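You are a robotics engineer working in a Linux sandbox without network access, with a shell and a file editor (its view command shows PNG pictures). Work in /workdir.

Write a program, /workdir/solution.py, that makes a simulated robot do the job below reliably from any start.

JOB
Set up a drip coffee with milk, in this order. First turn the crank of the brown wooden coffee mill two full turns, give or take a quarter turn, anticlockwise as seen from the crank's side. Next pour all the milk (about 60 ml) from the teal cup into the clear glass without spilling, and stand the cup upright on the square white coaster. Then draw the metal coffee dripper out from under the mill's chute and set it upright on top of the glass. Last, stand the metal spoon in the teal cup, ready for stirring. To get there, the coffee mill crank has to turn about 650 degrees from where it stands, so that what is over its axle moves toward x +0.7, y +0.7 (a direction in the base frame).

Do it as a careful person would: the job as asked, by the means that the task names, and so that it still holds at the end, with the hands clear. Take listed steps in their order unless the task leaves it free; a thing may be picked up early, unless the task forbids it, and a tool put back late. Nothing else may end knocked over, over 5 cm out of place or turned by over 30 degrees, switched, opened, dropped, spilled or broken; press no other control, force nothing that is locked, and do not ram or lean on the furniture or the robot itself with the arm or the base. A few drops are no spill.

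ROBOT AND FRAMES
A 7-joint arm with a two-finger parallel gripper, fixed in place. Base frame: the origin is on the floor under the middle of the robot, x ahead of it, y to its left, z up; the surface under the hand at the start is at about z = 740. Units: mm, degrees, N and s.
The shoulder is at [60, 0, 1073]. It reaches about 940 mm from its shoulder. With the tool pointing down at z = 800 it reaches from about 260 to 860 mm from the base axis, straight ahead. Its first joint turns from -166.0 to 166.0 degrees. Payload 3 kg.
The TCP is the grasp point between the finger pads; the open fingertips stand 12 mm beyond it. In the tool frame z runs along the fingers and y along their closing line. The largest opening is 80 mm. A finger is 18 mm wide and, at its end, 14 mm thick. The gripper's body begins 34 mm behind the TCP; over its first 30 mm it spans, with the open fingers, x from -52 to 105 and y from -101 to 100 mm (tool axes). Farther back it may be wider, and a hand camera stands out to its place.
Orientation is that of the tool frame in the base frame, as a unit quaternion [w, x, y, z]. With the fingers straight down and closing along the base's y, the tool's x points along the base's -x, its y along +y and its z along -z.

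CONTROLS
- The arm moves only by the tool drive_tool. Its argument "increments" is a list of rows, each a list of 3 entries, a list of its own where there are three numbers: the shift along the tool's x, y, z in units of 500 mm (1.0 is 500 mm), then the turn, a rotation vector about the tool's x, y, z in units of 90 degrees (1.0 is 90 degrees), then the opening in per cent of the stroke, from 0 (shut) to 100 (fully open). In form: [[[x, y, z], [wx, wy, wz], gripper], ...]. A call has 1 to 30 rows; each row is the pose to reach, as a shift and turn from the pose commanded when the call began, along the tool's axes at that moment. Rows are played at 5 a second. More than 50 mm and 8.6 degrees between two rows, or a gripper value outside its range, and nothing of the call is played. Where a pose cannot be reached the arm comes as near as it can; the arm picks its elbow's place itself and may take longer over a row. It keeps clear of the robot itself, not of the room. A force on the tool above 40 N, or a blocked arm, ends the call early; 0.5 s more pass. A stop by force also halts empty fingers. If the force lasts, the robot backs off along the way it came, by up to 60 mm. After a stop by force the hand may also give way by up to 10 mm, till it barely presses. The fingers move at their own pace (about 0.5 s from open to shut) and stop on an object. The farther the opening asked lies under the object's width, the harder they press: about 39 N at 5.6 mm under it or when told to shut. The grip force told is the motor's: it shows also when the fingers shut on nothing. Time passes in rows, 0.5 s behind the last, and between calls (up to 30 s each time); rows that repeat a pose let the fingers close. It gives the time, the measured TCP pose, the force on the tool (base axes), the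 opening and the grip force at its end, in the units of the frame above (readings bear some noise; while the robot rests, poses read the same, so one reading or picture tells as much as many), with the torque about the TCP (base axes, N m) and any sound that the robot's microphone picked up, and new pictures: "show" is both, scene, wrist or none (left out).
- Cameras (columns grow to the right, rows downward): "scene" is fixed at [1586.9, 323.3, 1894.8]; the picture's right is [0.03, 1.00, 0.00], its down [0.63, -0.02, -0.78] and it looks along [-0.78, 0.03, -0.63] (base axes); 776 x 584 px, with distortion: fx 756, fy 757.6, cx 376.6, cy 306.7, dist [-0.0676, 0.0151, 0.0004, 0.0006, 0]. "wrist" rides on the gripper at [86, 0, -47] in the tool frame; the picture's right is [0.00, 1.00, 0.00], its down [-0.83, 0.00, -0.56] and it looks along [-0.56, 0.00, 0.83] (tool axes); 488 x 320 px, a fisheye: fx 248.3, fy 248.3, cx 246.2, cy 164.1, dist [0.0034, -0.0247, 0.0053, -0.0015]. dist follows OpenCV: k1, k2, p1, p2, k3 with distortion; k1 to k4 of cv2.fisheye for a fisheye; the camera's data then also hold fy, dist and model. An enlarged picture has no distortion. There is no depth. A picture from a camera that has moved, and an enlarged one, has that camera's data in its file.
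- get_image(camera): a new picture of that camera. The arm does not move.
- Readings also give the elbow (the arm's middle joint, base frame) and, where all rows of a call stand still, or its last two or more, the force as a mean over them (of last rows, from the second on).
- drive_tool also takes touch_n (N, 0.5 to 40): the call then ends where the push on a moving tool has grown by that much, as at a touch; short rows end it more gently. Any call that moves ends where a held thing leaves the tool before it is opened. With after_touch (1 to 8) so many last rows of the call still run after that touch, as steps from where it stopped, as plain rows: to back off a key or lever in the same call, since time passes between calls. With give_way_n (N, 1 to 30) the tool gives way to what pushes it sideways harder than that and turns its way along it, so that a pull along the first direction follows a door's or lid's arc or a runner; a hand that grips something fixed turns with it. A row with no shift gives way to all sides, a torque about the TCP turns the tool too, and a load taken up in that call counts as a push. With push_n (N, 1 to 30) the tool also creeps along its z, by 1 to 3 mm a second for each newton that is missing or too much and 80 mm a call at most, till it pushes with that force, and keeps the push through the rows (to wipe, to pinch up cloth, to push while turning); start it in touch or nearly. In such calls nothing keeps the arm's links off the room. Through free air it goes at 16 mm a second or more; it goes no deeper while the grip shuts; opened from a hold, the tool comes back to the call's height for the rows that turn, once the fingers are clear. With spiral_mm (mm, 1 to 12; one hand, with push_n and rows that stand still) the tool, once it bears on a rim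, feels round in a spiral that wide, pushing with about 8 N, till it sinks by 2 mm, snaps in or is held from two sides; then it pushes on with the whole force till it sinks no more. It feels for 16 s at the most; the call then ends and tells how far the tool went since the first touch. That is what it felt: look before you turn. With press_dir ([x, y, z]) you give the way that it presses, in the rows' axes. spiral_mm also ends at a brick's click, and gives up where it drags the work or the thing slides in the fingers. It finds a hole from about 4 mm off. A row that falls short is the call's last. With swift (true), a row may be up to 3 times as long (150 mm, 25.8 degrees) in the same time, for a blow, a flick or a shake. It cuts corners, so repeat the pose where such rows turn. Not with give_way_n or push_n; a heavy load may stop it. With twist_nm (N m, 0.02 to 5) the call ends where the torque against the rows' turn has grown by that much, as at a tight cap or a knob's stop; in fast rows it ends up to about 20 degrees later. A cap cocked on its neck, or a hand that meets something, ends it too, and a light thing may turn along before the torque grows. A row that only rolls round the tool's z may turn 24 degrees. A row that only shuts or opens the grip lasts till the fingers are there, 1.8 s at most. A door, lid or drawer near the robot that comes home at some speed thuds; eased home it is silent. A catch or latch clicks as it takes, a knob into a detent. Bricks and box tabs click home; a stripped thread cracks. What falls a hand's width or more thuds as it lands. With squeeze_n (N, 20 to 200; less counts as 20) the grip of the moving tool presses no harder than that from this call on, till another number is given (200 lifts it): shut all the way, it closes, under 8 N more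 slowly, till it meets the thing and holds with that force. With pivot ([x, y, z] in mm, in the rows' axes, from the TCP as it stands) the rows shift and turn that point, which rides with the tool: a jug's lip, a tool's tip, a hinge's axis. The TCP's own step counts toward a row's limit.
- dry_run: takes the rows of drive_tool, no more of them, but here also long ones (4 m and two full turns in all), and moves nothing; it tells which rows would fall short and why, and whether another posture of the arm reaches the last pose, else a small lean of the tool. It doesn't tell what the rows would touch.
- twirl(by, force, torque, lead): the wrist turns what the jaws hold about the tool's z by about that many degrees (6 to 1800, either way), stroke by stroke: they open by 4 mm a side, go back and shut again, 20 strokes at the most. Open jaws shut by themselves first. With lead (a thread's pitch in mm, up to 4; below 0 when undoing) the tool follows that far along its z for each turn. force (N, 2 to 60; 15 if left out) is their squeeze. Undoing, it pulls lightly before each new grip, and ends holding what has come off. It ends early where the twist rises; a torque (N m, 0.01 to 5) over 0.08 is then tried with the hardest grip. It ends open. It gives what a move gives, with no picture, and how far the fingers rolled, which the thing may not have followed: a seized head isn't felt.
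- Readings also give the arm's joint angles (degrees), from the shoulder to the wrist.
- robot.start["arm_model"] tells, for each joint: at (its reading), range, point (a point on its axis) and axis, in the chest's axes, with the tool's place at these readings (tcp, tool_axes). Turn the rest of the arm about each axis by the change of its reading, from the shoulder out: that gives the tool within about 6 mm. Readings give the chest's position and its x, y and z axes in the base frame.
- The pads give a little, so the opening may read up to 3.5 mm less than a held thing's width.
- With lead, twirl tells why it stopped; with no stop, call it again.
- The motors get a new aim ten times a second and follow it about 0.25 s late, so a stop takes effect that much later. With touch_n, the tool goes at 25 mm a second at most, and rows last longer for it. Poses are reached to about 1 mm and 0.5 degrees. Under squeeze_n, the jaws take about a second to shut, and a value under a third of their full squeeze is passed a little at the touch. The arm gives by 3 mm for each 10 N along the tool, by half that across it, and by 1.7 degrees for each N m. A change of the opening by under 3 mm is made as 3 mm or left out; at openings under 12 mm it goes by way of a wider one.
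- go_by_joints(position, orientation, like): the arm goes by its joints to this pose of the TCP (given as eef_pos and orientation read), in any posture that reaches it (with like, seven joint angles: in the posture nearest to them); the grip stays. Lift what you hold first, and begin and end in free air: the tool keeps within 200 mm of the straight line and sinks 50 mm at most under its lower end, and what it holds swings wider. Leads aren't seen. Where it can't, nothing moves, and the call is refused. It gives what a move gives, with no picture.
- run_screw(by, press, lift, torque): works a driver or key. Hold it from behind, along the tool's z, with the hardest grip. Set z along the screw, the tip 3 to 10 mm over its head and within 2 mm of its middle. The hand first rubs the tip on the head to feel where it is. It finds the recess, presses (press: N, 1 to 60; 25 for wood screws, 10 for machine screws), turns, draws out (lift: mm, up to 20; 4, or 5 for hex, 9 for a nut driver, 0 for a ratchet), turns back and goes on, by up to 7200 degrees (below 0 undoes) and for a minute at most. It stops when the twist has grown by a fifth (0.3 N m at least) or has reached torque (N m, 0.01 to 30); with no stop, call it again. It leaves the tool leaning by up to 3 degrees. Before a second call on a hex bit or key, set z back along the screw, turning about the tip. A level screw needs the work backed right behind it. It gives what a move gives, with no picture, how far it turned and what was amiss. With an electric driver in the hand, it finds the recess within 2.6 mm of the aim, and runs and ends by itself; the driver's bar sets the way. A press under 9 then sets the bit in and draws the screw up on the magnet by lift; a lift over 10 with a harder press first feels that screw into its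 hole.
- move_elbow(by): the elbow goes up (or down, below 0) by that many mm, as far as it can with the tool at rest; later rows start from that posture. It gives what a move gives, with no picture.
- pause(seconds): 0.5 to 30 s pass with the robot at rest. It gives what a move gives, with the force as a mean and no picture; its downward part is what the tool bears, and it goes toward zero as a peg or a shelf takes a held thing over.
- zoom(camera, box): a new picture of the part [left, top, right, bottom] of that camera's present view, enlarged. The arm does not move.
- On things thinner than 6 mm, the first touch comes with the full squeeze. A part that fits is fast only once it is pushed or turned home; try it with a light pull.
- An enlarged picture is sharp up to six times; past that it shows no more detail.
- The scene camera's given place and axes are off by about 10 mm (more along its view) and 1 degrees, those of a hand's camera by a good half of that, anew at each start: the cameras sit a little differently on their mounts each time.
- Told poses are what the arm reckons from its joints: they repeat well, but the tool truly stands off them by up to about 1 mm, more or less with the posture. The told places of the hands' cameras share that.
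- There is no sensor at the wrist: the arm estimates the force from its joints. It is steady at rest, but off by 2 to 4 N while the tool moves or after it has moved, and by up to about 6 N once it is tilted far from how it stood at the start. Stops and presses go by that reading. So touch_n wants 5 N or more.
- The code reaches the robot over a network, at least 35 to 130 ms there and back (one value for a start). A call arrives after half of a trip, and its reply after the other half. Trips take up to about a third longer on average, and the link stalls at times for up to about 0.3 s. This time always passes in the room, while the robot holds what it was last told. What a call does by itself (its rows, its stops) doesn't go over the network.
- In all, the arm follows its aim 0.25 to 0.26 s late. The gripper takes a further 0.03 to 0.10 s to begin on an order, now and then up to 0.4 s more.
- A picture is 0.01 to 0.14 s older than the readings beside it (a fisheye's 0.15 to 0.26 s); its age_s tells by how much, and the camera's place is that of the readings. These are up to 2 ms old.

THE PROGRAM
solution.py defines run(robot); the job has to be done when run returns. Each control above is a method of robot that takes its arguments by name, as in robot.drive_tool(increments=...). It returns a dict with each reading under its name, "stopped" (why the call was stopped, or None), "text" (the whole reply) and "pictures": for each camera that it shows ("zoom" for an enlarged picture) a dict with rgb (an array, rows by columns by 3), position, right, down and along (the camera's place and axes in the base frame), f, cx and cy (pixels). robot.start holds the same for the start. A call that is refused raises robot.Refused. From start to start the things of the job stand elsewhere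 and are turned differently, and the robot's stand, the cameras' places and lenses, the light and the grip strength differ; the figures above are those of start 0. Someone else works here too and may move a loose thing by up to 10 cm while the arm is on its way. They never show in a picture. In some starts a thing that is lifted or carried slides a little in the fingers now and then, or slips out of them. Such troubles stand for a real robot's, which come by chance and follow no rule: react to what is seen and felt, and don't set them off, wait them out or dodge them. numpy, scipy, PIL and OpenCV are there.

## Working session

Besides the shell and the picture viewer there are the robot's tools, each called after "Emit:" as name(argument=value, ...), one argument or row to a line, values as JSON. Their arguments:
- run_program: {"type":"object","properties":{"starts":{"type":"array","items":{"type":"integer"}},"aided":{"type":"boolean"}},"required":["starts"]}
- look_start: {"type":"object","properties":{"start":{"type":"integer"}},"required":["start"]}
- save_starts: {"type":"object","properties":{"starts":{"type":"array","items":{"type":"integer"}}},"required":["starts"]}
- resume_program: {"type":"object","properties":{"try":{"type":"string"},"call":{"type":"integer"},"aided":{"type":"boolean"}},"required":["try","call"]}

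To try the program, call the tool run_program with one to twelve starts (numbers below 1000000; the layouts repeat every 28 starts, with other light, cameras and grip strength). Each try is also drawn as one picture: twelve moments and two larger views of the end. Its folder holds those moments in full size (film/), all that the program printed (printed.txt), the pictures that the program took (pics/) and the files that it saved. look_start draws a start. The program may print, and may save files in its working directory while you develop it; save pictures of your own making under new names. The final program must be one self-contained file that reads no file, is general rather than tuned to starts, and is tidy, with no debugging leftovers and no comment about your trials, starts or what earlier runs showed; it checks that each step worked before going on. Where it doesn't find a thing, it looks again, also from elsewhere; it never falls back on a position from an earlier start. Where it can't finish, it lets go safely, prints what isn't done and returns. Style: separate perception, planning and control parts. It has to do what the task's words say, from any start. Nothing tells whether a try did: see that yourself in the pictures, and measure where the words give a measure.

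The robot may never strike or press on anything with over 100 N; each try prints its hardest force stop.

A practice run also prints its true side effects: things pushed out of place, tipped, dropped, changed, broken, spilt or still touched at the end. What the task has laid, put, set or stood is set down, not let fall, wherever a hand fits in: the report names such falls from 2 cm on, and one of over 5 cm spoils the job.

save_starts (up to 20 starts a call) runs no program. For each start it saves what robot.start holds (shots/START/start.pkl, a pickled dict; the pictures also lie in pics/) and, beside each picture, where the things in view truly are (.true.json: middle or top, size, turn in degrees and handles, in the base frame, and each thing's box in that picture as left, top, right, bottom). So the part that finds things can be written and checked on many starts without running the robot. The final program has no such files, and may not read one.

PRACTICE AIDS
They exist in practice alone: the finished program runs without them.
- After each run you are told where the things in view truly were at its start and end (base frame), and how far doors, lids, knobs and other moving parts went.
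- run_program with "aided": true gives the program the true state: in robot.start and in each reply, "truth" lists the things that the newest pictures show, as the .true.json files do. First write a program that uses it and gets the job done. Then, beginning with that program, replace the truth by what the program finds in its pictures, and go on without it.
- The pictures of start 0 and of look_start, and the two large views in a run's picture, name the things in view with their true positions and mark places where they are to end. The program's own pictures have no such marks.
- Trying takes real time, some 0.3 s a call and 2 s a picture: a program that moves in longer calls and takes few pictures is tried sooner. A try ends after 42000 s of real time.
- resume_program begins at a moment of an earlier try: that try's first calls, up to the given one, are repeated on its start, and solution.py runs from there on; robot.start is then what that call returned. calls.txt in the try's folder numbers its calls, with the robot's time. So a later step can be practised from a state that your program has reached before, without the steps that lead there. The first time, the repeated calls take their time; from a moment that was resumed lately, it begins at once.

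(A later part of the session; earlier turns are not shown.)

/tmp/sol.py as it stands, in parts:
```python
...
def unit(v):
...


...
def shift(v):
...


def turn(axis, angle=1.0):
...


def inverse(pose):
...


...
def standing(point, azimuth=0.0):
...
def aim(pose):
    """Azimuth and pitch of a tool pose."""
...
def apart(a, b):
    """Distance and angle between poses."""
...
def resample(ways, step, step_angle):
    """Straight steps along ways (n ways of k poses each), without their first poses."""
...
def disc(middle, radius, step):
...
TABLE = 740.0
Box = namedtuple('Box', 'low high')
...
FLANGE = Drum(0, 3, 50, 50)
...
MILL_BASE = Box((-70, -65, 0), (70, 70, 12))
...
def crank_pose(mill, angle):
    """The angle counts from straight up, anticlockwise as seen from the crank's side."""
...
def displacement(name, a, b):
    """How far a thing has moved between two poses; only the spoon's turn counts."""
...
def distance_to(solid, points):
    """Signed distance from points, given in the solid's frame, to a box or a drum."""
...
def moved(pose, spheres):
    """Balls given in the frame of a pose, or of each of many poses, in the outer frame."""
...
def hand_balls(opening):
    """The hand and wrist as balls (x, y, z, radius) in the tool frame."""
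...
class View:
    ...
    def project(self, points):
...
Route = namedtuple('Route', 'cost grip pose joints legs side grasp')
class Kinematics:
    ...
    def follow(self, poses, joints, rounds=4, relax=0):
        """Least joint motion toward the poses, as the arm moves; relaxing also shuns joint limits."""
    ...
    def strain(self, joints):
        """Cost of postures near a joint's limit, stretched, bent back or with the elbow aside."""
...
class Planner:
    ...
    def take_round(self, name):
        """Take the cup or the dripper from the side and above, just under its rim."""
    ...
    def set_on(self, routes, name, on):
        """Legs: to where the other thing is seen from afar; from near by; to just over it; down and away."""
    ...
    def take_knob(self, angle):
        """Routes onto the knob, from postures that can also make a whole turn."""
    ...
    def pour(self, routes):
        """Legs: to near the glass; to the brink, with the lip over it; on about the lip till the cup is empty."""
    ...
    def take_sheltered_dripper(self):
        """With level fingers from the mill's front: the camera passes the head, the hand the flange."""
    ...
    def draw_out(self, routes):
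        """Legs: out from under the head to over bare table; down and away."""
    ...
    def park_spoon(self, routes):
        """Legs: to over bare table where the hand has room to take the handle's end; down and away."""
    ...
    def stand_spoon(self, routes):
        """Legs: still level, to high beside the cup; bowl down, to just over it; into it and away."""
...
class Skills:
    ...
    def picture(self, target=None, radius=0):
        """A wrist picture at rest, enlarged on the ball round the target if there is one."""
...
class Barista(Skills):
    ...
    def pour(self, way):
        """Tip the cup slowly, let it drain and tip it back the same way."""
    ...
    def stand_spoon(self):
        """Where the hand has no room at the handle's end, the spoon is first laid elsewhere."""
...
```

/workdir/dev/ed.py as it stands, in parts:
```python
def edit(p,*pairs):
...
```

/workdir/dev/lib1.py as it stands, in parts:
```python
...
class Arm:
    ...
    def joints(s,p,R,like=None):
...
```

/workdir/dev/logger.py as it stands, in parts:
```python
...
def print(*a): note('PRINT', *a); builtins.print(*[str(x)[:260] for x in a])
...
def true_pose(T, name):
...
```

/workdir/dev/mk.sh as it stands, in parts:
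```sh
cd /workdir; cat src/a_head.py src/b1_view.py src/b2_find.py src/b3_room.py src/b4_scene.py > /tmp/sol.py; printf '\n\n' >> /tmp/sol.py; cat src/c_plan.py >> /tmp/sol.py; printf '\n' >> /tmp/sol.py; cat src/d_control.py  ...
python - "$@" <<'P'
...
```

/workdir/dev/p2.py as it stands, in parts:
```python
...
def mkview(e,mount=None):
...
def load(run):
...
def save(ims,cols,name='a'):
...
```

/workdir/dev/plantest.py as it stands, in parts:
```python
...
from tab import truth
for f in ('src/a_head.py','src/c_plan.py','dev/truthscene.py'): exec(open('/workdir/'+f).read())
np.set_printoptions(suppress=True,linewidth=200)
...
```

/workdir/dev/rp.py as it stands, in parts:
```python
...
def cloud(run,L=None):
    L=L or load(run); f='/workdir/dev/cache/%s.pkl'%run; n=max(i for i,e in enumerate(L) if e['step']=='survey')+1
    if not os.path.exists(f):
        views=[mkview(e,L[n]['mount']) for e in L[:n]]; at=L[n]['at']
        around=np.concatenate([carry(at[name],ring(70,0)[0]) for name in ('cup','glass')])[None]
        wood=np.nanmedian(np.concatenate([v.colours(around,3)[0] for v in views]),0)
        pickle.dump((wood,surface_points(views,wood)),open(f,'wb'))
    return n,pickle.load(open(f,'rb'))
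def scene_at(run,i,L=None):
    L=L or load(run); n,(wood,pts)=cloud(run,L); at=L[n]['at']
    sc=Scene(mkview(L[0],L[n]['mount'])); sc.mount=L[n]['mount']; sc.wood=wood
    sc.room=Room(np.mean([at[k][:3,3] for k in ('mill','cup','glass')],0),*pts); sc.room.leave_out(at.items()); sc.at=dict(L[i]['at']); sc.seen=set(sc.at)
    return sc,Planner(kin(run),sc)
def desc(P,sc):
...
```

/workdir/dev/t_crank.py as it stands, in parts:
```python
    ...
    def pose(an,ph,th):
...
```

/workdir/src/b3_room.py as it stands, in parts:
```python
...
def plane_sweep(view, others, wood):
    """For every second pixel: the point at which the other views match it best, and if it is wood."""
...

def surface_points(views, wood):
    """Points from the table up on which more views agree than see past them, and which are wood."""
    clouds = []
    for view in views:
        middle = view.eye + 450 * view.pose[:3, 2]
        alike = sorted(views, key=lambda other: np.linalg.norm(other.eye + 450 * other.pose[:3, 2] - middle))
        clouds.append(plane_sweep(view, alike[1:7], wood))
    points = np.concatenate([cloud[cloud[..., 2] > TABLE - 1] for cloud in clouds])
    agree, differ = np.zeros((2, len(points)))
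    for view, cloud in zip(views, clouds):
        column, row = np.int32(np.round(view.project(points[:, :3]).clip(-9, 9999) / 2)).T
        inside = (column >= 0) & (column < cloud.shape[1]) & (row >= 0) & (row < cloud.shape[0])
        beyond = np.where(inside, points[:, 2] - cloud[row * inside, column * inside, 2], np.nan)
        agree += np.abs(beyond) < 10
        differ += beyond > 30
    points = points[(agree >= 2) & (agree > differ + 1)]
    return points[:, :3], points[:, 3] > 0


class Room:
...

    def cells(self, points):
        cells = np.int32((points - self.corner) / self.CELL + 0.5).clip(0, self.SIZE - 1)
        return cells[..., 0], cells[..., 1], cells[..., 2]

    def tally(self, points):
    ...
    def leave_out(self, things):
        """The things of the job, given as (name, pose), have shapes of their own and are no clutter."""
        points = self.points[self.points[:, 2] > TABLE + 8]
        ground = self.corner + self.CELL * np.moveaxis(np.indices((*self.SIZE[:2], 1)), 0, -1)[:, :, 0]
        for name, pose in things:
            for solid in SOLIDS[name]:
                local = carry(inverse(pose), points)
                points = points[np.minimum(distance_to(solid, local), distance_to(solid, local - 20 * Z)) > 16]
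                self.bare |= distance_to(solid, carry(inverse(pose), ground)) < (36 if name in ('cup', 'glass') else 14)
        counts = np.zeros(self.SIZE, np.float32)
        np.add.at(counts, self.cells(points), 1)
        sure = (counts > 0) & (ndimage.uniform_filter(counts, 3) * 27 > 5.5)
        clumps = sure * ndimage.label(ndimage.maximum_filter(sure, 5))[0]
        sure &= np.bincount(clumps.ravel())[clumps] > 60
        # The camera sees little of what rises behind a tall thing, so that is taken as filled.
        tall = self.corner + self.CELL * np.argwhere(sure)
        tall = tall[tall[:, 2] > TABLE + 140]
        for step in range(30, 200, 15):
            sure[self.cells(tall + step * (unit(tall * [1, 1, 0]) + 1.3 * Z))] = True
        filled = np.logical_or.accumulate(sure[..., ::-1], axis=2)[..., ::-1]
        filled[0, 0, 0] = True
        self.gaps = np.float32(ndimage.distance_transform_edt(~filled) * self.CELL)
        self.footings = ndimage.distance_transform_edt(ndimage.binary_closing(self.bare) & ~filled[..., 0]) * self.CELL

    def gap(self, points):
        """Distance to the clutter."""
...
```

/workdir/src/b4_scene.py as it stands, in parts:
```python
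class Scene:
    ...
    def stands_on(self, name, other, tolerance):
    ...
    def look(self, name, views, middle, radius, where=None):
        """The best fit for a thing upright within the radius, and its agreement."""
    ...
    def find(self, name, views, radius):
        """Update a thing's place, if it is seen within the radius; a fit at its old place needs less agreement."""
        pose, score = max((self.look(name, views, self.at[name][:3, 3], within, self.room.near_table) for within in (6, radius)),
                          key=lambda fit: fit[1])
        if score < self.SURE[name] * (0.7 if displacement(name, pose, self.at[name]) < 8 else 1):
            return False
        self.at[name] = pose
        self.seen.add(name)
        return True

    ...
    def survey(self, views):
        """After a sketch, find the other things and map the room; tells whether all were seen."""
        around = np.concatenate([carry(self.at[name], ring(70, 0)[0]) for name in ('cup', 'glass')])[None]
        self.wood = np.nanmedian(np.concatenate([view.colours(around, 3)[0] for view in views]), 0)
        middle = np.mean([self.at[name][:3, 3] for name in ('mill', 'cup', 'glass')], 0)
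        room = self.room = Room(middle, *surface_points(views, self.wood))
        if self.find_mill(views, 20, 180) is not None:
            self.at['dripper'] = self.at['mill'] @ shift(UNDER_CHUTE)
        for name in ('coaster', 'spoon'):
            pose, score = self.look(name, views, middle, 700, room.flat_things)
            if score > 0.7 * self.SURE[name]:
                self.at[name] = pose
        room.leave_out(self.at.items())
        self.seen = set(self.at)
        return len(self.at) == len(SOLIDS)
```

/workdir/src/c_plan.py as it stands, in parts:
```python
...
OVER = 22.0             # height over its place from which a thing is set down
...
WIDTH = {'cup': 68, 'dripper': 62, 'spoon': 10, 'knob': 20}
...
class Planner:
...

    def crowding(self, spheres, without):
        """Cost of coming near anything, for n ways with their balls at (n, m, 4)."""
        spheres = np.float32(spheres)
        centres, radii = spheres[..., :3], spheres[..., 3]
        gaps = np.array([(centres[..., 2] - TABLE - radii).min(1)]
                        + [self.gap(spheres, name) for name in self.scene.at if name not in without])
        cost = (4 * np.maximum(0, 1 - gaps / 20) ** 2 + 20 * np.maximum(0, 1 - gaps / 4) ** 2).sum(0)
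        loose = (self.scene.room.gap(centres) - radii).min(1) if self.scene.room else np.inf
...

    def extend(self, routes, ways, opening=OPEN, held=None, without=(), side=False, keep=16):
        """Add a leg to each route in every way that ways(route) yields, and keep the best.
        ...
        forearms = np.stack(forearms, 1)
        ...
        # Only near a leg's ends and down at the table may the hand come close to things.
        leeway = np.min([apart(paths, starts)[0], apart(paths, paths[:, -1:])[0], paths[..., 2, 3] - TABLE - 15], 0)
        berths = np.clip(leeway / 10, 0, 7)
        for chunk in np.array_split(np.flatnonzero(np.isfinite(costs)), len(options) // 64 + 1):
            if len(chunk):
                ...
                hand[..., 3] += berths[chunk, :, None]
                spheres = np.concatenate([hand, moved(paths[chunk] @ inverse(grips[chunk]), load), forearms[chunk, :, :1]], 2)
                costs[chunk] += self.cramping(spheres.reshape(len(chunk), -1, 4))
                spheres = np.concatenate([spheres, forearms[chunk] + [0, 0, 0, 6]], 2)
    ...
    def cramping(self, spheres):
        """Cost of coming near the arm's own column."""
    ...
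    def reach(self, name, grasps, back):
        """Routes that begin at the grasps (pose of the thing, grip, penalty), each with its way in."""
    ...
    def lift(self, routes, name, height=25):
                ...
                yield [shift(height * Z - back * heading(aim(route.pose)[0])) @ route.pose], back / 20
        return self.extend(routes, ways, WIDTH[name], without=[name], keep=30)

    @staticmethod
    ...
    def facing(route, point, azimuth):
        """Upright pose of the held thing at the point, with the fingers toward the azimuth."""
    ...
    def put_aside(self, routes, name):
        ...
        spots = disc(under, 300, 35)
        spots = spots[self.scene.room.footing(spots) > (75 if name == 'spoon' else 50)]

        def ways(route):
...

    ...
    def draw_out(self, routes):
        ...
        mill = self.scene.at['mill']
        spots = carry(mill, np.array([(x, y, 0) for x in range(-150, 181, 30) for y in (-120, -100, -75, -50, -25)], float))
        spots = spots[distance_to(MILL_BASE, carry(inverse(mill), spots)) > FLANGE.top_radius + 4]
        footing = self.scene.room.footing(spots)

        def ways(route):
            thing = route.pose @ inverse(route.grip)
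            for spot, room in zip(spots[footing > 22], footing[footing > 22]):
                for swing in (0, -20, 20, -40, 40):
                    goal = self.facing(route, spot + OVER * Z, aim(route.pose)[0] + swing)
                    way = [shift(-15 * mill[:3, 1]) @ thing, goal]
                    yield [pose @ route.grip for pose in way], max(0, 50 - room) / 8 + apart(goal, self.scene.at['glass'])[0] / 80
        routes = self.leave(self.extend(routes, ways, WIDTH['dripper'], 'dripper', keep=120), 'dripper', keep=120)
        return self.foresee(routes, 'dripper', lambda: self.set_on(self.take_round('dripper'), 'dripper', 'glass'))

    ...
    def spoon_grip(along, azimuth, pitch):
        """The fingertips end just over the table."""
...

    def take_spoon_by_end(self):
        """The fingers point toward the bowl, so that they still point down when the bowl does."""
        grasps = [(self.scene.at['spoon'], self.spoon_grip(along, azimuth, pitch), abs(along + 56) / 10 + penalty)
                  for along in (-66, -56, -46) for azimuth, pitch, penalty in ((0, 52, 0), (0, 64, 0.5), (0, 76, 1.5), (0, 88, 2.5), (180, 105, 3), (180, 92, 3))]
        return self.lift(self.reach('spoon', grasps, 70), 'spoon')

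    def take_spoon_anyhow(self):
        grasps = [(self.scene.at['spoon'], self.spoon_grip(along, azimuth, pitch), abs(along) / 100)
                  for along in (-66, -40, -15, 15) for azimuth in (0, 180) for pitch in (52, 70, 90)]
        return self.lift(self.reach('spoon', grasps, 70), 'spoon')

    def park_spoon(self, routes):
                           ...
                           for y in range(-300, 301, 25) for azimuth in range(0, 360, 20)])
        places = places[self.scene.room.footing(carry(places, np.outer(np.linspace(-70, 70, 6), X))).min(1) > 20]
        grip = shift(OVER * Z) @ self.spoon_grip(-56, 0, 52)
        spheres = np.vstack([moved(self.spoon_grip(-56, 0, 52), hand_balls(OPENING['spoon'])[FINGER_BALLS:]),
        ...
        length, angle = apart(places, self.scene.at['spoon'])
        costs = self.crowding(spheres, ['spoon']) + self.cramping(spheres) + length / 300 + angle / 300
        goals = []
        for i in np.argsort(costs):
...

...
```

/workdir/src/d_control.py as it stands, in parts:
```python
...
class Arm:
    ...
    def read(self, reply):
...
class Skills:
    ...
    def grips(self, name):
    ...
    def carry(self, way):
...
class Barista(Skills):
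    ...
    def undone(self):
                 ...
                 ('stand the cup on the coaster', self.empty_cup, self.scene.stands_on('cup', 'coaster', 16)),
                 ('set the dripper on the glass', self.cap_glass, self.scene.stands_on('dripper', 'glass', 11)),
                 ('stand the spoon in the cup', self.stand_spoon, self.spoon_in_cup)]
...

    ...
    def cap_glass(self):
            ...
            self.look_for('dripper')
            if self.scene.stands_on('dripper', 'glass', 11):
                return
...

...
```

```bash
cd /workdir && cp -r src /tmp/src_backup_4 && cat dev/t27.py | head -40 && python - <<'E'
exec(open('dev/ed.py').read())
edit('src/b3_room.py',
("""        # The camera sees little of what rises behind a tall thing, so that is taken as filled.
        tall = self.corner + self.CELL * np.argwhere(sure)
        tall = tall[tall[:, 2] > TABLE + 140]
        for step in range(30, 200, 15):
            sure[self.cells(tall + step * (unit(tall * [1, 1, 0]) + 1.3 * Z))] = True
        filled = np.logical_or.accumulate(sure[..., ::-1], axis=2)[..., ::-1]
        filled[0, 0, 0] = True
""",
"""        levels = self.CELL * np.arange(self.SIZE[2])
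        heights = (sure * levels).max(2)
        # Plain tops are easily missed, and so is what rises behind a tall thing: both are taken as filled.
        tops = (ground + heights[..., None] * Z)[heights > 140]
        heights = np.where(heights > 110, ndimage.maximum_filter(heights, 35), heights)
        for step in range(30, 200, 15):
            behind = tops + step * (unit(tops * [1, 1, 0]) + 1.3 * Z)
            np.maximum.at(heights, self.cells(behind)[:2], behind[:, 2] - TABLE)
        filled = (levels <= heights[..., None]) & (heights[..., None] > 0)
        filled[0, 0, 0] = True
"""))
edit('src/b4_scene.py',
("""        pose, score = max((self.look(name, views, self.at[name][:3, 3], within, self.room.near_table) for within in (6, radius)),
                          key=lambda fit: fit[1])
        if score < self.SURE[name] * (0.7 if displacement(name, pose, self.at[name]) < 8 else 1):
            return False
        self.at[name] = pose
""",
"""        fits = [self.look(name, views, self.at[name][:3, 3], within, self.room.near_table) for within in (6, radius)]
        stayed = [displacement(name, pose, self.at[name]) < 8 for pose, _ in fits]
        (pose, score), stayed = max(zip(fits, stayed), key=lambda option: option[0][1] * (1.2 if option[1] else 1))
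        if score < self.SURE[name] * (0.7 if stayed else 1):
            return False
        self.at[name] = pose
"""))
edit('src/c_plan.py',
("""    def crowding(self, spheres, without):
""",
"""    def leeway(self, spots, name):
        \"\"\"Distance from spots on the table to the things other than the one named.\"\"\"
        spheres = np.insert(spots + 2 * Z, 3, 0, axis=-1)[..., None, :]
        return np.min([self.gap(spheres, other) for other in self.scene.at if other != name], 0)

    def footing(self, spots, name):
        return np.minimum(self.scene.room.footing(spots), self.leeway(spots, name))

    def crowding(self, spheres, without):
"""),
("""        leeway = np.min([apart(paths, starts)[0], apart(paths, paths[:, -1:])[0], paths[..., 2, 3] - TABLE - 15], 0)
        berths = np.clip(leeway / 10, 0, 7)
""",
"""        away = np.min([apart(paths, starts)[0], apart(paths, paths[:, -1:])[0], paths[..., 2, 3] - TABLE - 15], 0)
        berths = np.clip(away / 10, 0, 7)
"""),
("""                spheres = np.concatenate([hand, moved(paths[chunk] @ inverse(grips[chunk]), load), forearms[chunk, :, :1]], 2)
""",
"""                loads = moved(paths[chunk] @ inverse(grips[chunk]), load)
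                if held:        # best carried over the table
                    costs[chunk] += 8 * (self.scene.room.footing(loads[..., :3]) == 0).mean((1, 2))
                spheres = np.concatenate([hand, loads, forearms[chunk, :, :1]], 2)
"""),
("""        return self.extend(routes, ways, WIDTH[name], without=[name], keep=30)
""",
"""        return self.extend(routes, ways, WIDTH[name], name, keep=30)
"""),
("""        spots = spots[self.scene.room.footing(spots) > (75 if name == 'spoon' else 50)]
""",
"""        spots = spots[self.footing(spots, name) > {'spoon': 85, 'dripper': 60, 'cup': 50}[name]]
"""),
("""        spots = carry(mill, np.array([(x, y, 0) for x in range(-150, 181, 30) for y in (-120, -100, -75, -50, -25)], float))
        spots = spots[distance_to(MILL_BASE, carry(inverse(mill), spots)) > FLANGE.top_radius + 4]
        footing = self.scene.room.footing(spots)

        def ways(route):
            thing = route.pose @ inverse(route.grip)
            for spot, room in zip(spots[footing > 22], footing[footing > 22]):
                for swing in (0, -20, 20, -40, 40):
                    goal = self.facing(route, spot + OVER * Z, aim(route.pose)[0] + swing)
                    way = [shift(-15 * mill[:3, 1]) @ thing, goal]
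                    yield [pose @ route.grip for pose in way], max(0, 50 - room) / 8 + apart(goal, self.scene.at['glass'])[0] / 80
""",
"""        spots = carry(mill, np.array(list(product(range(-150, 181, 30), (-128, -120, -100, -75, -50, -25), [0.0]))))
        footing, leeway = self.scene.room.footing(spots), self.leeway(spots, 'dripper') - FLANGE.top_radius
        penalties = (np.maximum(0, 50 - footing) / 8 + np.maximum(0, 16 - leeway) / 2
                     + np.linalg.norm(spots - self.scene.at['glass'][:3, 3], axis=1) / 80)

        def ways(route):
            out = shift(-15 * mill[:3, 1]) @ route.pose
            for i, swing in product(np.flatnonzero((footing > 22) & (leeway > 4)), (0, -20, 20, -40, 40)):
                yield [out, self.facing(route, spots[i] + OVER * Z, aim(route.pose)[0] + swing) @ route.grip], penalties[i]
"""),
("""    def take_spoon_by_end(self):
        \"\"\"The fingers point toward the bowl, so that they still point down when the bowl does.\"\"\"
        grasps = [(self.scene.at['spoon'], self.spoon_grip(along, azimuth, pitch), abs(along + 56) / 10 + penalty)
                  for along in (-66, -56, -46) for azimuth, pitch, penalty in ((0, 52, 0), (0, 64, 0.5), (0, 76, 1.5), (0, 88, 2.5), (180, 105, 3), (180, 92, 3))]
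        return self.lift(self.reach('spoon', grasps, 70), 'spoon')

    def take_spoon_anyhow(self):
        grasps = [(self.scene.at['spoon'], self.spoon_grip(along, azimuth, pitch), abs(along) / 100)
                  for along in (-66, -40, -15, 15) for azimuth in (0, 180) for pitch in (52, 70, 90)]
        return self.lift(self.reach('spoon', grasps, 70), 'spoon')
""",
"""    def take_spoon(self, options):
        \"\"\"Each option is (along, azimuth, pitch, penalty); a part that is off the table may hang lower.\"\"\"
        spoon = self.scene.at['spoon']
        grasps = [(spoon, self.spoon_grip(along, azimuth, pitch),
                   penalty + 40 * (self.scene.room.footing(carry(spoon, along * X)) == 0))
                  for along, azimuth, pitch, penalty in options]
        return self.lift(self.reach('spoon', grasps, 70), 'spoon')

    def take_spoon_by_end(self):
        \"\"\"The fingers point toward the bowl, so that they still point down when the bowl does.\"\"\"
        slants = ((0, 52, 0), (0, 64, 0.5), (0, 76, 1.5), (0, 88, 2.5), (180, 105, 3), (180, 92, 3))
        return self.take_spoon((along, azimuth, pitch, abs(along + 56) / 10 + penalty)
                               for along in (-66, -56, -46) for azimuth, pitch, penalty in slants)

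    def take_spoon_anyhow(self):
        return self.take_spoon((along, azimuth, pitch, abs(along) / 100)
                               for along, azimuth, pitch in product((-66, -40, -15, 15), (0, 180), (52, 70, 90)))
"""),
("""        places = places[self.scene.room.footing(carry(places, np.outer(np.linspace(-70, 70, 6), X))).min(1) > 20]
""",
"""        footing = self.footing(carry(places, np.outer(np.linspace(-70, 70, 6), X)), 'spoon').min(1)
        places, footing = places[footing > 20], footing[footing > 20]
"""),
("""        costs = self.crowding(spheres, ['spoon']) + self.cramping(spheres) + length / 300 + angle / 300
""",
"""        costs = self.crowding(spheres, ['spoon']) + self.cramping(spheres) + (length + angle) / 300 + 100 / footing
"""))
edit('src/d_control.py',("""self.scene.stands_on('dripper', 'glass', 11)),""","""self.scene.stands_on('dripper', 'glass', 8)),"""),
("""if self.scene.stands_on('dripper', 'glass', 11):""","""if self.scene.stands_on('dripper', 'glass', 8):"""))
E
cat dev/plantest.py | head -60
```

```text
exec(open('/workdir/dev/rp.py').read())
import resource
def show(tag,f):
    t=time.time(); rs=f()
    if not rs: print('  ',tag,'FAIL'); return None
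    r=rs[0]; print('  ',tag,'%.1f (%.0fs)'%(r.cost,time.time()-t),[desc(p,sc) for p in r.side[0][1:]] if r.side else '',r.side[1].round() if r.side else '',desc(r.pose,sc),r.joints.round()); return r
for run in sys.argv[1:]:
    L=load(run); n=cloud(run,L)[0]; sc,pl=scene_at(run,n,L); print(run)
    show('knob',lambda: pl.take_knob(70)); sc.at['crank']=crank_pose(sc.at['mill'],33)
    show('pour',lambda: pl.pour(pl.take_round('cup'))); sc.at['cup']=sc.at['coaster']@shift(4*Z)
    r=show('draw',lambda: pl.draw_out(pl.take_sheltered_dripper()))
    sc.at['dripper']=sc.at['glass']@shift(95*Z)
    show('spoon',lambda: pl.stand_spoon(pl.take_spoon_by_end()))
print(resource.getrusage(0).ru_maxrss//1024)
import os,sys,time,pickle; sys.path.insert(0,'/workdir')
from tab import truth
for f in ('src/a_head.py','src/c_plan.py','dev/truthscene.py'): exec(open('/workdir/'+f).read())
np.set_printoptions(suppress=True,linewidth=200)
def desc(P,sc):
    L=inverse(sc.at['mill'])@P
    return '(%d,%d,%d|az%d p%d)'%(*L[:3,3],wrap(bearing(np.cross(Z,L[:3,1]))-90),np.degrees(np.arctan2(-L[2,2],L[2,0])))
def show(tag,r,sc,t0):
    if not os.environ.get('V'): print(' %s %.1f(%.0fs)'%(tag,r.cost,time.time()-t0),end=''); trace.clear(); return
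    print('  %-7s cost %.1f %.1fs'%(tag,r.cost,time.time()-t0),'in',desc(r.side[0][-1],sc) if r.side else '',r.side[1].round().astype(int) if r.side else '','->',' '.join(desc(l[-1],sc) for l in r.legs),r.joints.round().astype(int),' '.join(trace)); trace.clear()
_ext=Planner.extend
def ext(self,*a,**k):
    r=_ext(self,*a,**k); trace.append('%d:%.1f'%(len(r),r[0].cost if r else -1)); return r
Planner.extend=ext; trace=[]; THR=12

def attempt(tag,f):
    t0=time.time(); rs=f()
    if not rs: print(' ',tag,'FAIL',trace if os.environ.get('V') else '',end=''); trace.clear(); return None
    show(tag,rs[0],sc,t0); return rs[0]
for s in map(int,sys.argv[2:]):
    d=pickle.load(open(f'/workdir/shots/{s}/start.pkl','rb')); sc=TrueScene(truth(s)); sc.at['crank']=crank_pose(sc.at['mill'],40)
    pl=Planner(Kinematics(d),sc); print(s,end='')
    if 'k' in sys.argv[1]:
        for a in (70,):
            sc.at['crank']=crank_pose(sc.at['mill'],a); attempt('k%d'%a,lambda: pl.take_knob(a))
        sc.at['crank']=crank_pose(sc.at['mill'],33)
    if 'c' in sys.argv[1]:
        r=attempt('cup',lambda: pl.pour(pl.take_round('cup')))
        if r:
            q=r.joints[None]
            for P in resample(np.array([r.legs[-1][::-1]+[r.legs[-2][-1]]]),20,6)[0]: q,_=pl.kinematics.follow(P[None],q)
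            r=Route(0,r.grip,r.legs[-2][-1],q[0],[],None,None)
            attempt('coast',lambda: pl.set_on([r],'cup','coaster'))
            attempt('aside',lambda: pl.put_aside([r],'cup'))
    sc.at['cup']=sc.at['coaster']@shift(4*Z)
    if 'd' in sys.argv[1]:
        r=attempt('draw',lambda: pl.draw_out(pl.take_sheltered_dripper()))
        if r:
            sc.at['dripper']=r.legs[-1][0]@inverse(r.grip)
            attempt('drip',lambda: pl.set_on(pl.take_round('dripper'),'dripper','glass'))
    sc.at['dripper']=sc.at['glass']@shift(95*Z)
    if 's' in sys.argv[1]:
        f=lambda: pl.stand_spoon(pl.take_spoon_by_end())
        r=attempt('spoon',f)
        if r is None or r.cost>THR:
            r=attempt('park',lambda: pl.park_spoon(pl.take_spoon_anyhow()))
            if r: sc.at['spoon']=r.legs[-1][0]@inverse(r.grip); attempt('spoon2',f)
    print()
```

```bash
cd /workdir && cat > dev/t27.py <<'E'
exec(open('/workdir/dev/rp.py').read())
import resource
def show(tag,f):
    t=time.time(); rs=f()
    if not rs: print(' ',tag,'FAIL',end=''); return None
    r=rs[0]; print(' ',tag,'%.1f(%.0fs)'%(r.cost,time.time()-t),end='',flush=True); return r
for run in sys.argv[1:]:
    L=load(run); n=cloud(run,L)[0]; sc,pl=scene_at(run,n,L); print(run,end='')
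    show('knob',lambda: pl.take_knob(70)); sc.at['crank']=crank_pose(sc.at['mill'],33)
    r=show('pour',lambda: pl.pour(pl.take_round('cup')))
    if r:
        print(desc(r.pose,sc),end='')
        q=r.joints[None]
        for P in resample(np.array([r.legs[-1][::-1]+[r.legs[-2][-1]]]),20,6)[0]: q,_=pl.kinematics.follow(P[None],q)
        show('coast',lambda: pl.set_on([Route(0,r.grip,r.legs[-2][-1],q[0],[],None,None)],'cup','coaster'))
    sc.at['cup']=sc.at['coaster']@shift(4*Z)
    r=show('draw',lambda: pl.draw_out(pl.take_sheltered_dripper()))
    if r: print(desc(r.legs[-1][0]@inverse(r.grip),sc).split('|')[0]+')',end='')
    sc.at['dripper']=sc.at['glass']@shift(95*Z)
    r=show('spoon',lambda: pl.stand_spoon(pl.take_spoon_by_end()))
    if not r or r.cost>12:
        r=show('park',lambda: pl.park_spoon(pl.take_spoon_anyhow()))
        if r: P=r.legs[-1][0]@inverse(r.grip); print(desc(P,sc).split('|')[0]+')','foot',sc.room.footing(carry(P,np.outer([-70,0,70],X))).round(),end='')
    print()
E
(OMP_NUM_THREADS=1 python dev/t27.py $(ls runs | grep -E "^023") > /tmp/a.txt 2>&1 &); OMP_NUM_THREADS=1 timeout 570 python dev/t27.py $(ls runs | grep -E "^021") > /tmp/b.txt 2>&1; cat /tmp/a.txt /tmp/b.txt
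```

```text
023_start1  knob 19.1(0s)  pour 8.2(3s)(139,-20,149|az-172 p148)  coast 2.5(0s)  draw 19.6(17s)(-89,-127,0)  spoon 9.7(2s)
023_start19  knob 29.7(0s)  pour 12.0(2s)(233,161,144|az-82 p171)  coast 2.7(0s)  draw 15.2(13s)(149,-100,0)  spoon 13.5(2s)  park 16.0(23s)(317,-61,0) foot [93. 98. 85.]
023_start24  knob 24.9(0s)  pour 32.5(2s)(301,196,147|az-113 p157)  coast 6.5(0s)  draw 13.1(4s)(180,-49,0)  spoon 6.3(2s)
023_start26  knob 21.1(0s)  pour 5.4(3s)(210,-50,147|az-52 p157)  coast 2.5(0s)  draw 13.5(8s)(150,-120,0)  spoon FAIL  park 24.2(7s)(335,-115,0) foot [30. 47. 64.]
023_start27  knob 18.5(0s)  pour 6.0(3s)(211,-18,147|az-143 p157)  coast 2.6(0s)  draw 17.5(9s)(90,-128,0)  spoon FAIL  park 19.0(8s)(334,65,0) foot [57. 72. 87.]
023_start4  knob 21.8(0s)  pour 9.7(3s)(197,204,147|az-116 p157)  coast 3.2(0s)021_start0  knob 20.9(0s)  pour 5.7(3s)(255,-21,147|az-58 p157)  coast 4.2(0s)  draw 12.2(9s)(150,-74,0)  spoon 5.7(1s)
021_start1  knob 19.1(0s)  pour 8.2(2s)(139,-20,149|az-172 p148)  coast 2.5(0s)  draw 20.6(14s)(-90,-128,0)  spoon 9.8(1s)
021_start10  knob 19.3(0s)  pour 8.8(3s)(144,15,149|az-161 p148)  coast 2.8(0s)  draw 15.8(13s)(150,-99,0)  spoon 21.6(1s)  park 12.8(21s)(299,-113,0) foot [30. 47. 64.]
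021_start20  knob 23.5(0s)  pour 20.4(2s)(296,165,147|az-91 p157)  coast 8.9(0s)  draw 14.4(7s)(180,-49,0)  spoon 8.4(2s)
021_start22  knob 19.5(0s)  pour 5.4(4s)(227,-8,147|az-114 p157)  coast 2.7(0s)  draw 13.9(11s)(150,-99,0)  spoon FAIL  park 31.4(5s)(141,-131,0) foot [22. 25. 34.]
021_start4  knob 21.9(0s)  pour 10.2(4s)(197,204,147|az-116 p157)  coast 3.2(0s)  draw 34.0(19s)(-89,-127,0)  spoon 9.4(1s)
021_start5  knob 27.0(0s)  pour 5.8(2s)(188,-23,147|az-137 p157)  coast 2.7(0s)  draw 15.5(9s)(120,-120,0)  spoon FAIL  park 12.3(7s)(352,-23,0) foot [ 64. 119. 116.]
021_start7  knob 23.6(0s)  pour 9.9(3s)(142,-24,149|az-148 p148)  coast 3.2(0s)  draw 17.0(26s)(-90,-128,0)  spoon 13.1(1s)  park 10.0(6s)(317,-24,0) foot [174. 135.  68.]
```

```bash
cd /workdir && cat dev/truthscene.py | head -50; cat > dev/t40.py <<'E'
exec(open('/workdir/dev/rp.py').read())
for run in sys.argv[1:]:
    L=load(run); n=cloud(run,L)[0]; sc,pl=scene_at(run,n,L); sc.at['crank']=crank_pose(sc.at['mill'],33)
    T={}
    for e in L[:20]: T.update(e['truth'])
    p=T['lime press']; G=standing([*p['centre'][:2],TABLE],p['yaw'])
    if np.linalg.norm(carry(G,100*Y)[:2])>np.linalg.norm(carry(G,-100*Y)[:2]): G=G@turn(Z,180)
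    col=Box((-20,75,0),(20,105,287)); beam=Box((-20,-20,250),(20,105,287))
    R=pl.pour(pl.take_round('cup')); print(run)
    for r in R[:6]:
        P=resample(np.array([r.legs[-2]+r.legs[-1]]),20,6)[0]; H=moved(P,hand_balls(68)).reshape(-1,4)
        g=sc.room.gap(np.float32(H[:,:3]))-H[:,3]; i=g.argmin()
        tg=min((distance_to(b,carry(inverse(G),H[:,:3]))-H[:,3]).min() for b in (col,beam))
        print('  %.1f'%r.cost,desc(r.pose,sc),r.joints.round(),'strain %.1f'%pl.kinematics.strain(r.joints[None])[0],'map gap %.0f'%g[i],'at',carry(inverse(sc.at['mill']),H[i,:3]).round(),'ball',i%len(hand_balls(68)),'true gap %.0f'%tg,'mill %.0f'%pl.gap(H,'mill'))
E
python dev/t40.py 023_start24 021_start20 023_start4 023_start19; cat /tmp/a.txt | tail -3
```

```text
def true_pose(t, name):
    c = np.array(t['centre'], float); z = t['foot_top_z'][0]
    return standing([c[0], c[1], z], t['yaw'])
NAMES = {'cup': 'tooth mug', 'glass': 'glass', 'coaster': 'blank coaster', 'dripper': 'coffee dripper', 'spoon': 'spoon'}
class ModelClutter:
    def __init__(s, mill):
        s.inv = inverse(mill).astype(np.float32)
        s.S = [((-310,45),Drum(118,192,101,101)),((0,0),Box((-228,33,160),(-213,58,225))),((0,0),Box((-340,-125,116),(-280,-45,196))),((-241,-24),Drum(0,120,14,14)),
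               ((-70,115),Drum(0,80,42,42)),((-70,214),Drum(0,80,42,42)),((0,0),Box((58,85,0),(96,330,32))),((0,0),Box((185,270,0),(275,450,14))),((0,0),Box((215,285,0),(245,315,290))),((0,0),Box((210,300,200),(250,440,290))),((0,0),Box((220,370,290),(240,440,460))),
               ((0,0),Box((480,-105,0),(810,155,100))),((600,25),Drum(100,180,95,95)),((0,0),Box((575,-115,150),(625,165,175)))]
    def distance(s, P):
        L = carry(s.inv, P)
        return np.min([distance_to(so, L - np.float32([c[0], c[1], 0])) for c, so in s.S], 0)
class TrueScene:
    def __init__(s, T):
        s.at = {n: true_pose(T[m], n) for n, m in NAMES.items()}
        s.at['mill'] = s.at['dripper'] @ shift([0, 15, -12]); s.at['crank'] = crank_pose(s.at['mill'], 70)
        s.clutter = ModelClutter(s.at['mill']); s.room = s; s.gap = s.clutter.distance
    def top(s, name):
        so = SOLIDS[name][0]
        return carry(s.at[name], Z * (so.top if isinstance(so, Drum) else so.high[2]))
    def footing(s, P):
        L = carry(inverse(s.at['mill']), P.reshape(-1, 3)); d = np.minimum(L[:, 1] + 155, L[:, 0] + 125)
        return np.minimum(d, s.clutter.distance(P.reshape(-1, 3) + 5 * Z)).reshape(P.shape[:-1])
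023_start24
  32.5 (301,196,147|az-113 p157) [ -14.   78.   59.   68.   14.   55. -122.] strain 0.1 map gap -10 at [495.  85. 234.] ball 66 true gap 12 mill 182
  39.6 (302,199,147|az-136 p160) [ -29.   93.   75.   93.  -13.   11. -120.] strain 5.3 map gap 22 at [275. 286. 222.] ball 26 true gap 15 mill 178
  44.9 (300,196,144|az-111 p174) [ -10.   88.   60.   52.   23.   72. -146.] strain 1.1 map gap -44 at [512.  96. 181.] ball 66 true gap 0 mill 199
  45.1 (302,201,144|az-136 p174) [ -28.   99.   79.   85.    5.   26. -141.] strain 8.9 map gap -2 at [456.  18. 164.] ball 66 true gap 28 mill 190
  49.9 (300,197,144|az-113 p171) [ -11.   86.   60.   54.   21.   70. -127.] strain 0.8 map gap -44 at [515.  96. 178.] ball 66 true gap 25 mill 194
021_start20
  20.4 (296,165,147|az-91 p157) [  -6.   72.   40.   55.   21.   91. -118.] strain 0.0 map gap -8 at [517. 159. 241.] ball 66 true gap 11 mill 177
  21.1 (298,173,144|az-138 p174) [ -42.   92.   75.  106.   18.   20. -152.] strain 5.2 map gap 4 at [448. -14. 164.] ball 66 true gap 34 mill 179
  24.6 (298,171,147|az-138 p160) [ -42.   92.   73.  112.  -21.    4. -114.] strain 4.2 map gap 30 at [274. 258. 222.] ball 26 true gap 22 mill 167
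  25.9 (297,168,147|az-114 p157) [ -29.   68.   60.   94.   21.   46. -130.] strain 0.2 map gap -17 at [488.  52. 234.] ball 66 true gap 16 mill 172
  28.0 (319,158,150|az58 p145) [ 65.  66. -44.  65. -11.  82. 115.] strain 3.1 map gap -10 at [260. 260. 223.] ball 64 true gap -16 mill 151
  28.5 (320,158,147|az58 p157) [ 63.  73. -44.  56. -18.  91. 117.] strain 3.9 map gap -22 at [250. 266. 197.] ball 64 true gap -26 mill 137
023_start4
  9.7 (197,204,147|az-116 p157) [ -88.   32.   10.  114.   74.   69. -162.] strain 0.0 map gap 16 at [221. 240. 172.] ball 10 true gap -21 mill 86
  9.9 (197,203,150|az-116 p145) [ -91.   27.   17.  119.   70.   54. -157.] strain 0.0 map gap 22 at [211. 241. 165.] ball 8 true gap -19 mill 78
  10.0 (197,198,150|az-91 p145) [-123.   50.   53.  108.   19.   60. -140.] strain 0.0 map gap 19 at [236. 259. 188.] ball 36 true gap -19 mill 103
  10.6 (196,204,144|az-115 p174) [-136.   69.   62.  111.   32.   54. -162.] strain 1.0 map gap 24 at [222. 232. 176.] ball 10 true gap -11 mill 119
  11.4 (196,199,147|az-91 p157) [-118.   53.   46.   99.   27.   73. -146.] strain 0.0 map gap 9 at [239. 262. 177.] ball 36 true gap -22 mill 115
  11.4 (197,204,147|az-116 p157) [-139.   64.   67.  120.   20.   37. -133.] strain 2.0 map gap 16 at [221. 240. 172.] ball 10 true gap -21 mill 86
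023_start19
  12.0 (233,161,144|az-82 p171) [   7.   50.   13.   90.   52.   99. -159.] strain 0.0 map gap 0 at [230. 249. 184.] ball 35 true gap 9 mill 136
  13.5 (233,165,144|az-105 p174) [  -6.   43.   25.  110.   68.   78. -181.] strain 0.0 map gap 4 at [454.  88. 181.] ball 66 true gap 23 mill 131
  15.7 (233,166,147|az-107 p157) [ -38.   58.   64.  121.   29.   39. -140.] strain 0.6 map gap -2 at [224. 253. 204.] ball 35 true gap 8 mill 122
  15.8 (233,160,144|az-80 p174) [  17.   51.   -0.   88.   61.  108. -180.] strain 0.0 map gap 14 at [234. 236. 205.] ball 35 true gap 19 mill 137
  16.3 (234,165,150|az-107 p145) [ -42.   60.   69.  127.    8.   26. -121.] strain 1.4 map gap 0 at [228. 249. 209.] ball 35 true gap 9 mill 110
  16.9 (234,169,147|az-130 p160) [-51.  89.  66. 134. -45.  -3. -97.] strain 2.2 map gap -2 at [223. 251. 221.] ball 35 true gap 11 mill 113
023_start26  knob 21.1(0s)  pour 5.4(3s)(210,-50,147|az-52 p157)  coast 2.5(0s)  draw 13.5(8s)(150,-120,0)  spoon FAIL  park 24.2(7s)(335,-115,0) foot [30. 47. 64.]
023_start27  knob 18.5(0s)  pour 6.0(3s)(211,-18,147|az-143 p157)  coast 2.6(0s)  draw 17.5(9s)(90,-128,0)  spoon FAIL  park 19.0(8s)(334,65,0) foot [57. 72. 87.]
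023_start4  knob 21.8(0s)  pour 9.7(3s)(197,204,147|az-116 p157)  coast 3.2(0s)  draw 33.8(21s)(-90,-127,0)  spoon 9.5(2s)
```

```bash
cd /workdir && python - <<'E'
exec(open('dev/ed.py').read())
s=open('src/b3_room.py').read()
a=s.index('def surface_points'); b=s.index('    def cells(self')
s=s[:a]+'''def depth_maps(views, wood):
    """The plane sweep of each view against those that show most of the same."""
    aims = np.array([view.eye + 450 * view.pose[:3, 2] for view in views])
    return [plane_sweep(view, [views[i] for i in np.argsort(np.linalg.norm(aims - aimed, axis=1))[1:7]], wood)
            for view, aimed in zip(views, aims)]


class Room:
    """Maps of the bare table and of what else stands about."""
    CELL, SIZE = 6.0, np.array([220, 220, 85])

    def __init__(self, middle, views, clouds):
        self.views, self.clouds = views, clouds
        self.corner = np.float32([*(middle[:2] - self.CELL * self.SIZE[:2] / 2), TABLE])
        points = np.concatenate([cloud[cloud[..., 2] > TABLE - 1] for cloud in clouds])
        points = points[(np.abs(points[:, :2] - middle[:2]) < self.CELL * (self.SIZE[:2] / 2 - 1)).all(1)]
        # A point counts if more views agree on it than see past it.
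        beyond = np.array([points[:, 2] - shown[:, 2] for shown in self.in_line(points[:, :3])])
        points = points[(np.abs(beyond) < 10).sum(0) > (beyond > 30).sum(0) + 1]
        self.points, wooden = points[:, :3], points[:, 3] > 0
        wood = self.tally(self.points[wooden & (self.points[:, 2] < TABLE + 3)])
        other = self.tally(self.points[~wooden & (self.points[:, 2] < TABLE + 15)])
        patches, _ = ndimage.label(ndimage.binary_opening(ndimage.binary_closing(wood > other / 4), iterations=2))
        self.bare = patches == 1 + np.bincount(patches.ravel(), minlength=2)[1:].argmax()
        self.near_table = ndimage.distance_transform_edt(~self.bare) * self.CELL < 60
        self.flat_things = self.near_table & ndimage.binary_dilation(other > wood / 2)
        self.gaps = self.footings = None

    def in_line(self, points):
        """For each view, what it shows in line with the points; not a number outside its picture."""
        for view, cloud in zip(self.views, self.clouds):
            column, row = np.int32(np.round(view.project(points).clip(-9, 9999) / 2)).T
            inside = (column >= 0) & (column < cloud.shape[1]) & (row >= 0) & (row < cloud.shape[0])
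            yield np.where(inside[:, None], cloud[row * inside, column * inside], np.nan)

    def empty(self, points):
        """Whether views show the floor or the table's wood through the points."""
        return sum((shown[:, 2] < 50) | ((shown[:, 2] < TABLE + 3) & (shown[:, 3] > 0))
                   for shown in self.in_line(points)) >= EMPTY

'''+s[b:]
a=s.index("        # Plain tops"); b=s.index("        filled = (levels")
s=s[:a]+'''        # Plain tops are easily missed, so tall things are taken to go on upward and backward till nothing is seen there.
        tops = (ground + heights[..., None] * Z)[heights > 100]
        for slant in (0, 0.4, 0.8):
            rising = tops
            for _ in range(32):
                rising = rising + self.CELL * (Z + slant * unit(rising * [1, 1, 0]))
                rising = rising[~self.empty(rising)]
                np.maximum.at(heights, self.cells(rising)[:2], rising[:, 2] - TABLE)
'''+s[b:]
open('src/b3_room.py','w').write('EMPTY=2\n'+s)
edit('src/b4_scene.py',("Room(middle, *surface_points(views, self.wood))","Room(middle, views, depth_maps(views, self.wood))"))
edit('dev/rp.py',("pickle.dump((wood,surface_points(views,wood)),open(f,'wb'))","pickle.dump((wood,depth_maps(views,wood)),open(f,'wb'))"),
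("sc.room=Room(np.mean([at[k][:3,3] for k in ('mill','cup','glass')],0),*pts)","sc.room=Room(np.mean([at[k][:3,3] for k in ('mill','cup','glass')],0),[mkview(e,L[n]['mount']) for e in L[:n]],pts)"))
E
rm -f dev/cache/0*.pkl; cat > dev/t41.py <<'E'
exec(open('/workdir/dev/rp.py').read())
EMPTY=int(os.environ.get('E',2)); ims=[]
for run in sys.argv[1:]:
    L=load(run); n=cloud(run,L)[0]; t=time.time(); sc,pl=scene_at(run,n,L); T={}
    for e in L[:20]: T.update(e['truth'])
    p=T['lime press']; m=true_pose(T,'mill'); G=standing([*p['centre'][:2],TABLE],p['yaw'])
    if np.linalg.norm(carry(G,100*Y)[:2])>np.linalg.norm(carry(G,-100*Y)[:2]): G=G@turn(Z,180)
    h=(sc.room.gaps==0).sum(2)*6
    print(run,np.array([h[sc.room.cells(carry(G,disc(y*Y,14,4)))[:2]].max() for y in range(130,-111,-20)]),'%.0fs'%(time.time()-t),flush=True)
    u,v=np.meshgrid(np.arange(-400,800,2.5),np.arange(560,-240,-2.5)); H=h[sc.room.cells(carry(m,np.dstack([u,v,u*0])))[:2]]
    im=cv2.applyColorMap(np.uint8(np.clip(H/400*255,0,255)),cv2.COLORMAP_TURBO)[...,::-1].copy(); cv2.putText(im,run,(5,15),0,0.5,(255,255,255),1); ims.append(im)
save(ims,3)
E
(OMP_NUM_THREADS=1 python dev/t41.py 023_start1 023_start26 023_start48 021_start0 021_start10 021_start5 021_start7 >/tmp/a.txt 2>&1 &) ; OMP_NUM_THREADS=1 python dev/t41.py 023_start4 021_start4 023_start50 021_start22 023_start27 023_start24 021_start20 023_start19 021_start1; cat /tmp/a.txt
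```

```text
023_start4 [  0 330 354 342 342 360 360 360 360 354 354 360 342] 1s
021_start4 [  0 330 354 354 342 354 360 366 360 360 354 360 348] 2s
023_start1 [  0 444 450 450 450 450 444 450 450 450 444 450 450] 1s

023_start50  knob 26.7(0s)  pour 5.4(5s)(228,-10,147|az-115 p157)  coast 2.7(0s)  draw 13.7(12s)(150,-100,0)  spoon FAIL  park 33.9(5s)(141,-131,0) foot [25. 25. 34.]Traceback (most recent call last):
  File "/workdir/dev/t41.py", line 4, in <module>
    L=load(run); n=cloud(run,L)[0]; t=time.time(); sc,pl=scene_at(run,n,L); T={}
                                                         ~~~~~~~~^^^^^^^^^
  File "<string>", line 17, in scene_at
  File "/workdir/src/b3_room.py", line 53, in __init__
    points = np.concatenate([cloud[cloud[..., 2] > TABLE - 1] for cloud in clouds])
ValueError: all the input array dimensions except for the concatenation axis must match exactly, but along dimension 1, the array at index 0 has size 3 and the array at index 1 has size 173811
```

View /workdir/pics/a.png

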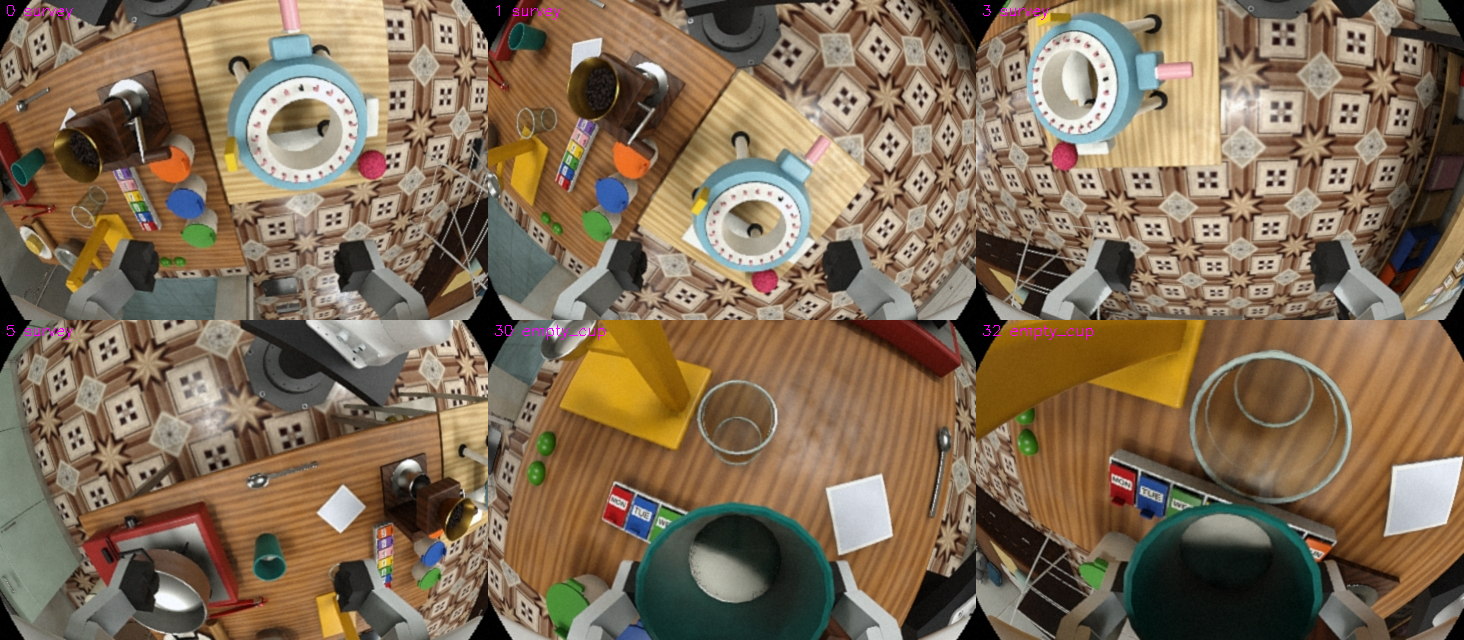

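```bash
cd /workdir && sleep 100; pgrep -fa "dev/t" ; rm -f dev/cache/023_start50.pkl; cat /tmp/a.txt | tr -d '\0' | cut -c1-120; OMP_NUM_THREADS=1 python dev/t41.py 023_start4 021_start4 023_start50 021_start22 023_start27 023_start24 021_start20 023_start19 021_start1
```

```text
023_start1 [  0 444 450 450 450 450 444 450 450 450 444 450 450] 1s
023_start26 [ 24 450 450 450 420 450 450 420 432 450 450 414   0] 2s
023_start48 [ 18 324 444 354 450 474 450 420 438 426 450 456   0] 2s
021_start0 [ 24 444 444 444 432 444 444 444 432 444 444 444 348] 1s
021_start10 [  0 444 450 450 456 450 450 456 456 450 450 456 450] 1s

023_start50  knob 26.7(0s)  pour 5.4(5s)(228,-10,147|az-115 p157)  coast 2.7(0s)  draw 13.7(12s)(150,-100,0)  spoon FAIL
023_start4 [  0 330 354 342 342 360 360 360 360 354 354 360 342] 2s
021_start4 [  0 330 354 354 342 354 360 366 360 360 354 360 348] 1s
023_start50 [ 30 348 390 390 342 378 390 384 348 378 378 336   0] 2s
021_start22 [ 24 366 402 402 378 396 402 396 366 390 396   0   0] 1s
023_start27 [ 24 312 408 408 366 402 408 402 372 300 318 324   0] 2s
023_start24 [ 30 450 462 462 456 450 456 456 450 444 450 450 450] 1s
021_start20 [ 18 444 444 462 456 456 456 462 456 450 456 456   0] 1s
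023_start19 [306 468 468 462 456 468 468 462 456 462 462 456 450] 1s
021_start1 [  0 444 456 450 450 450 456 450 450 450 444 450 450] 1s
```

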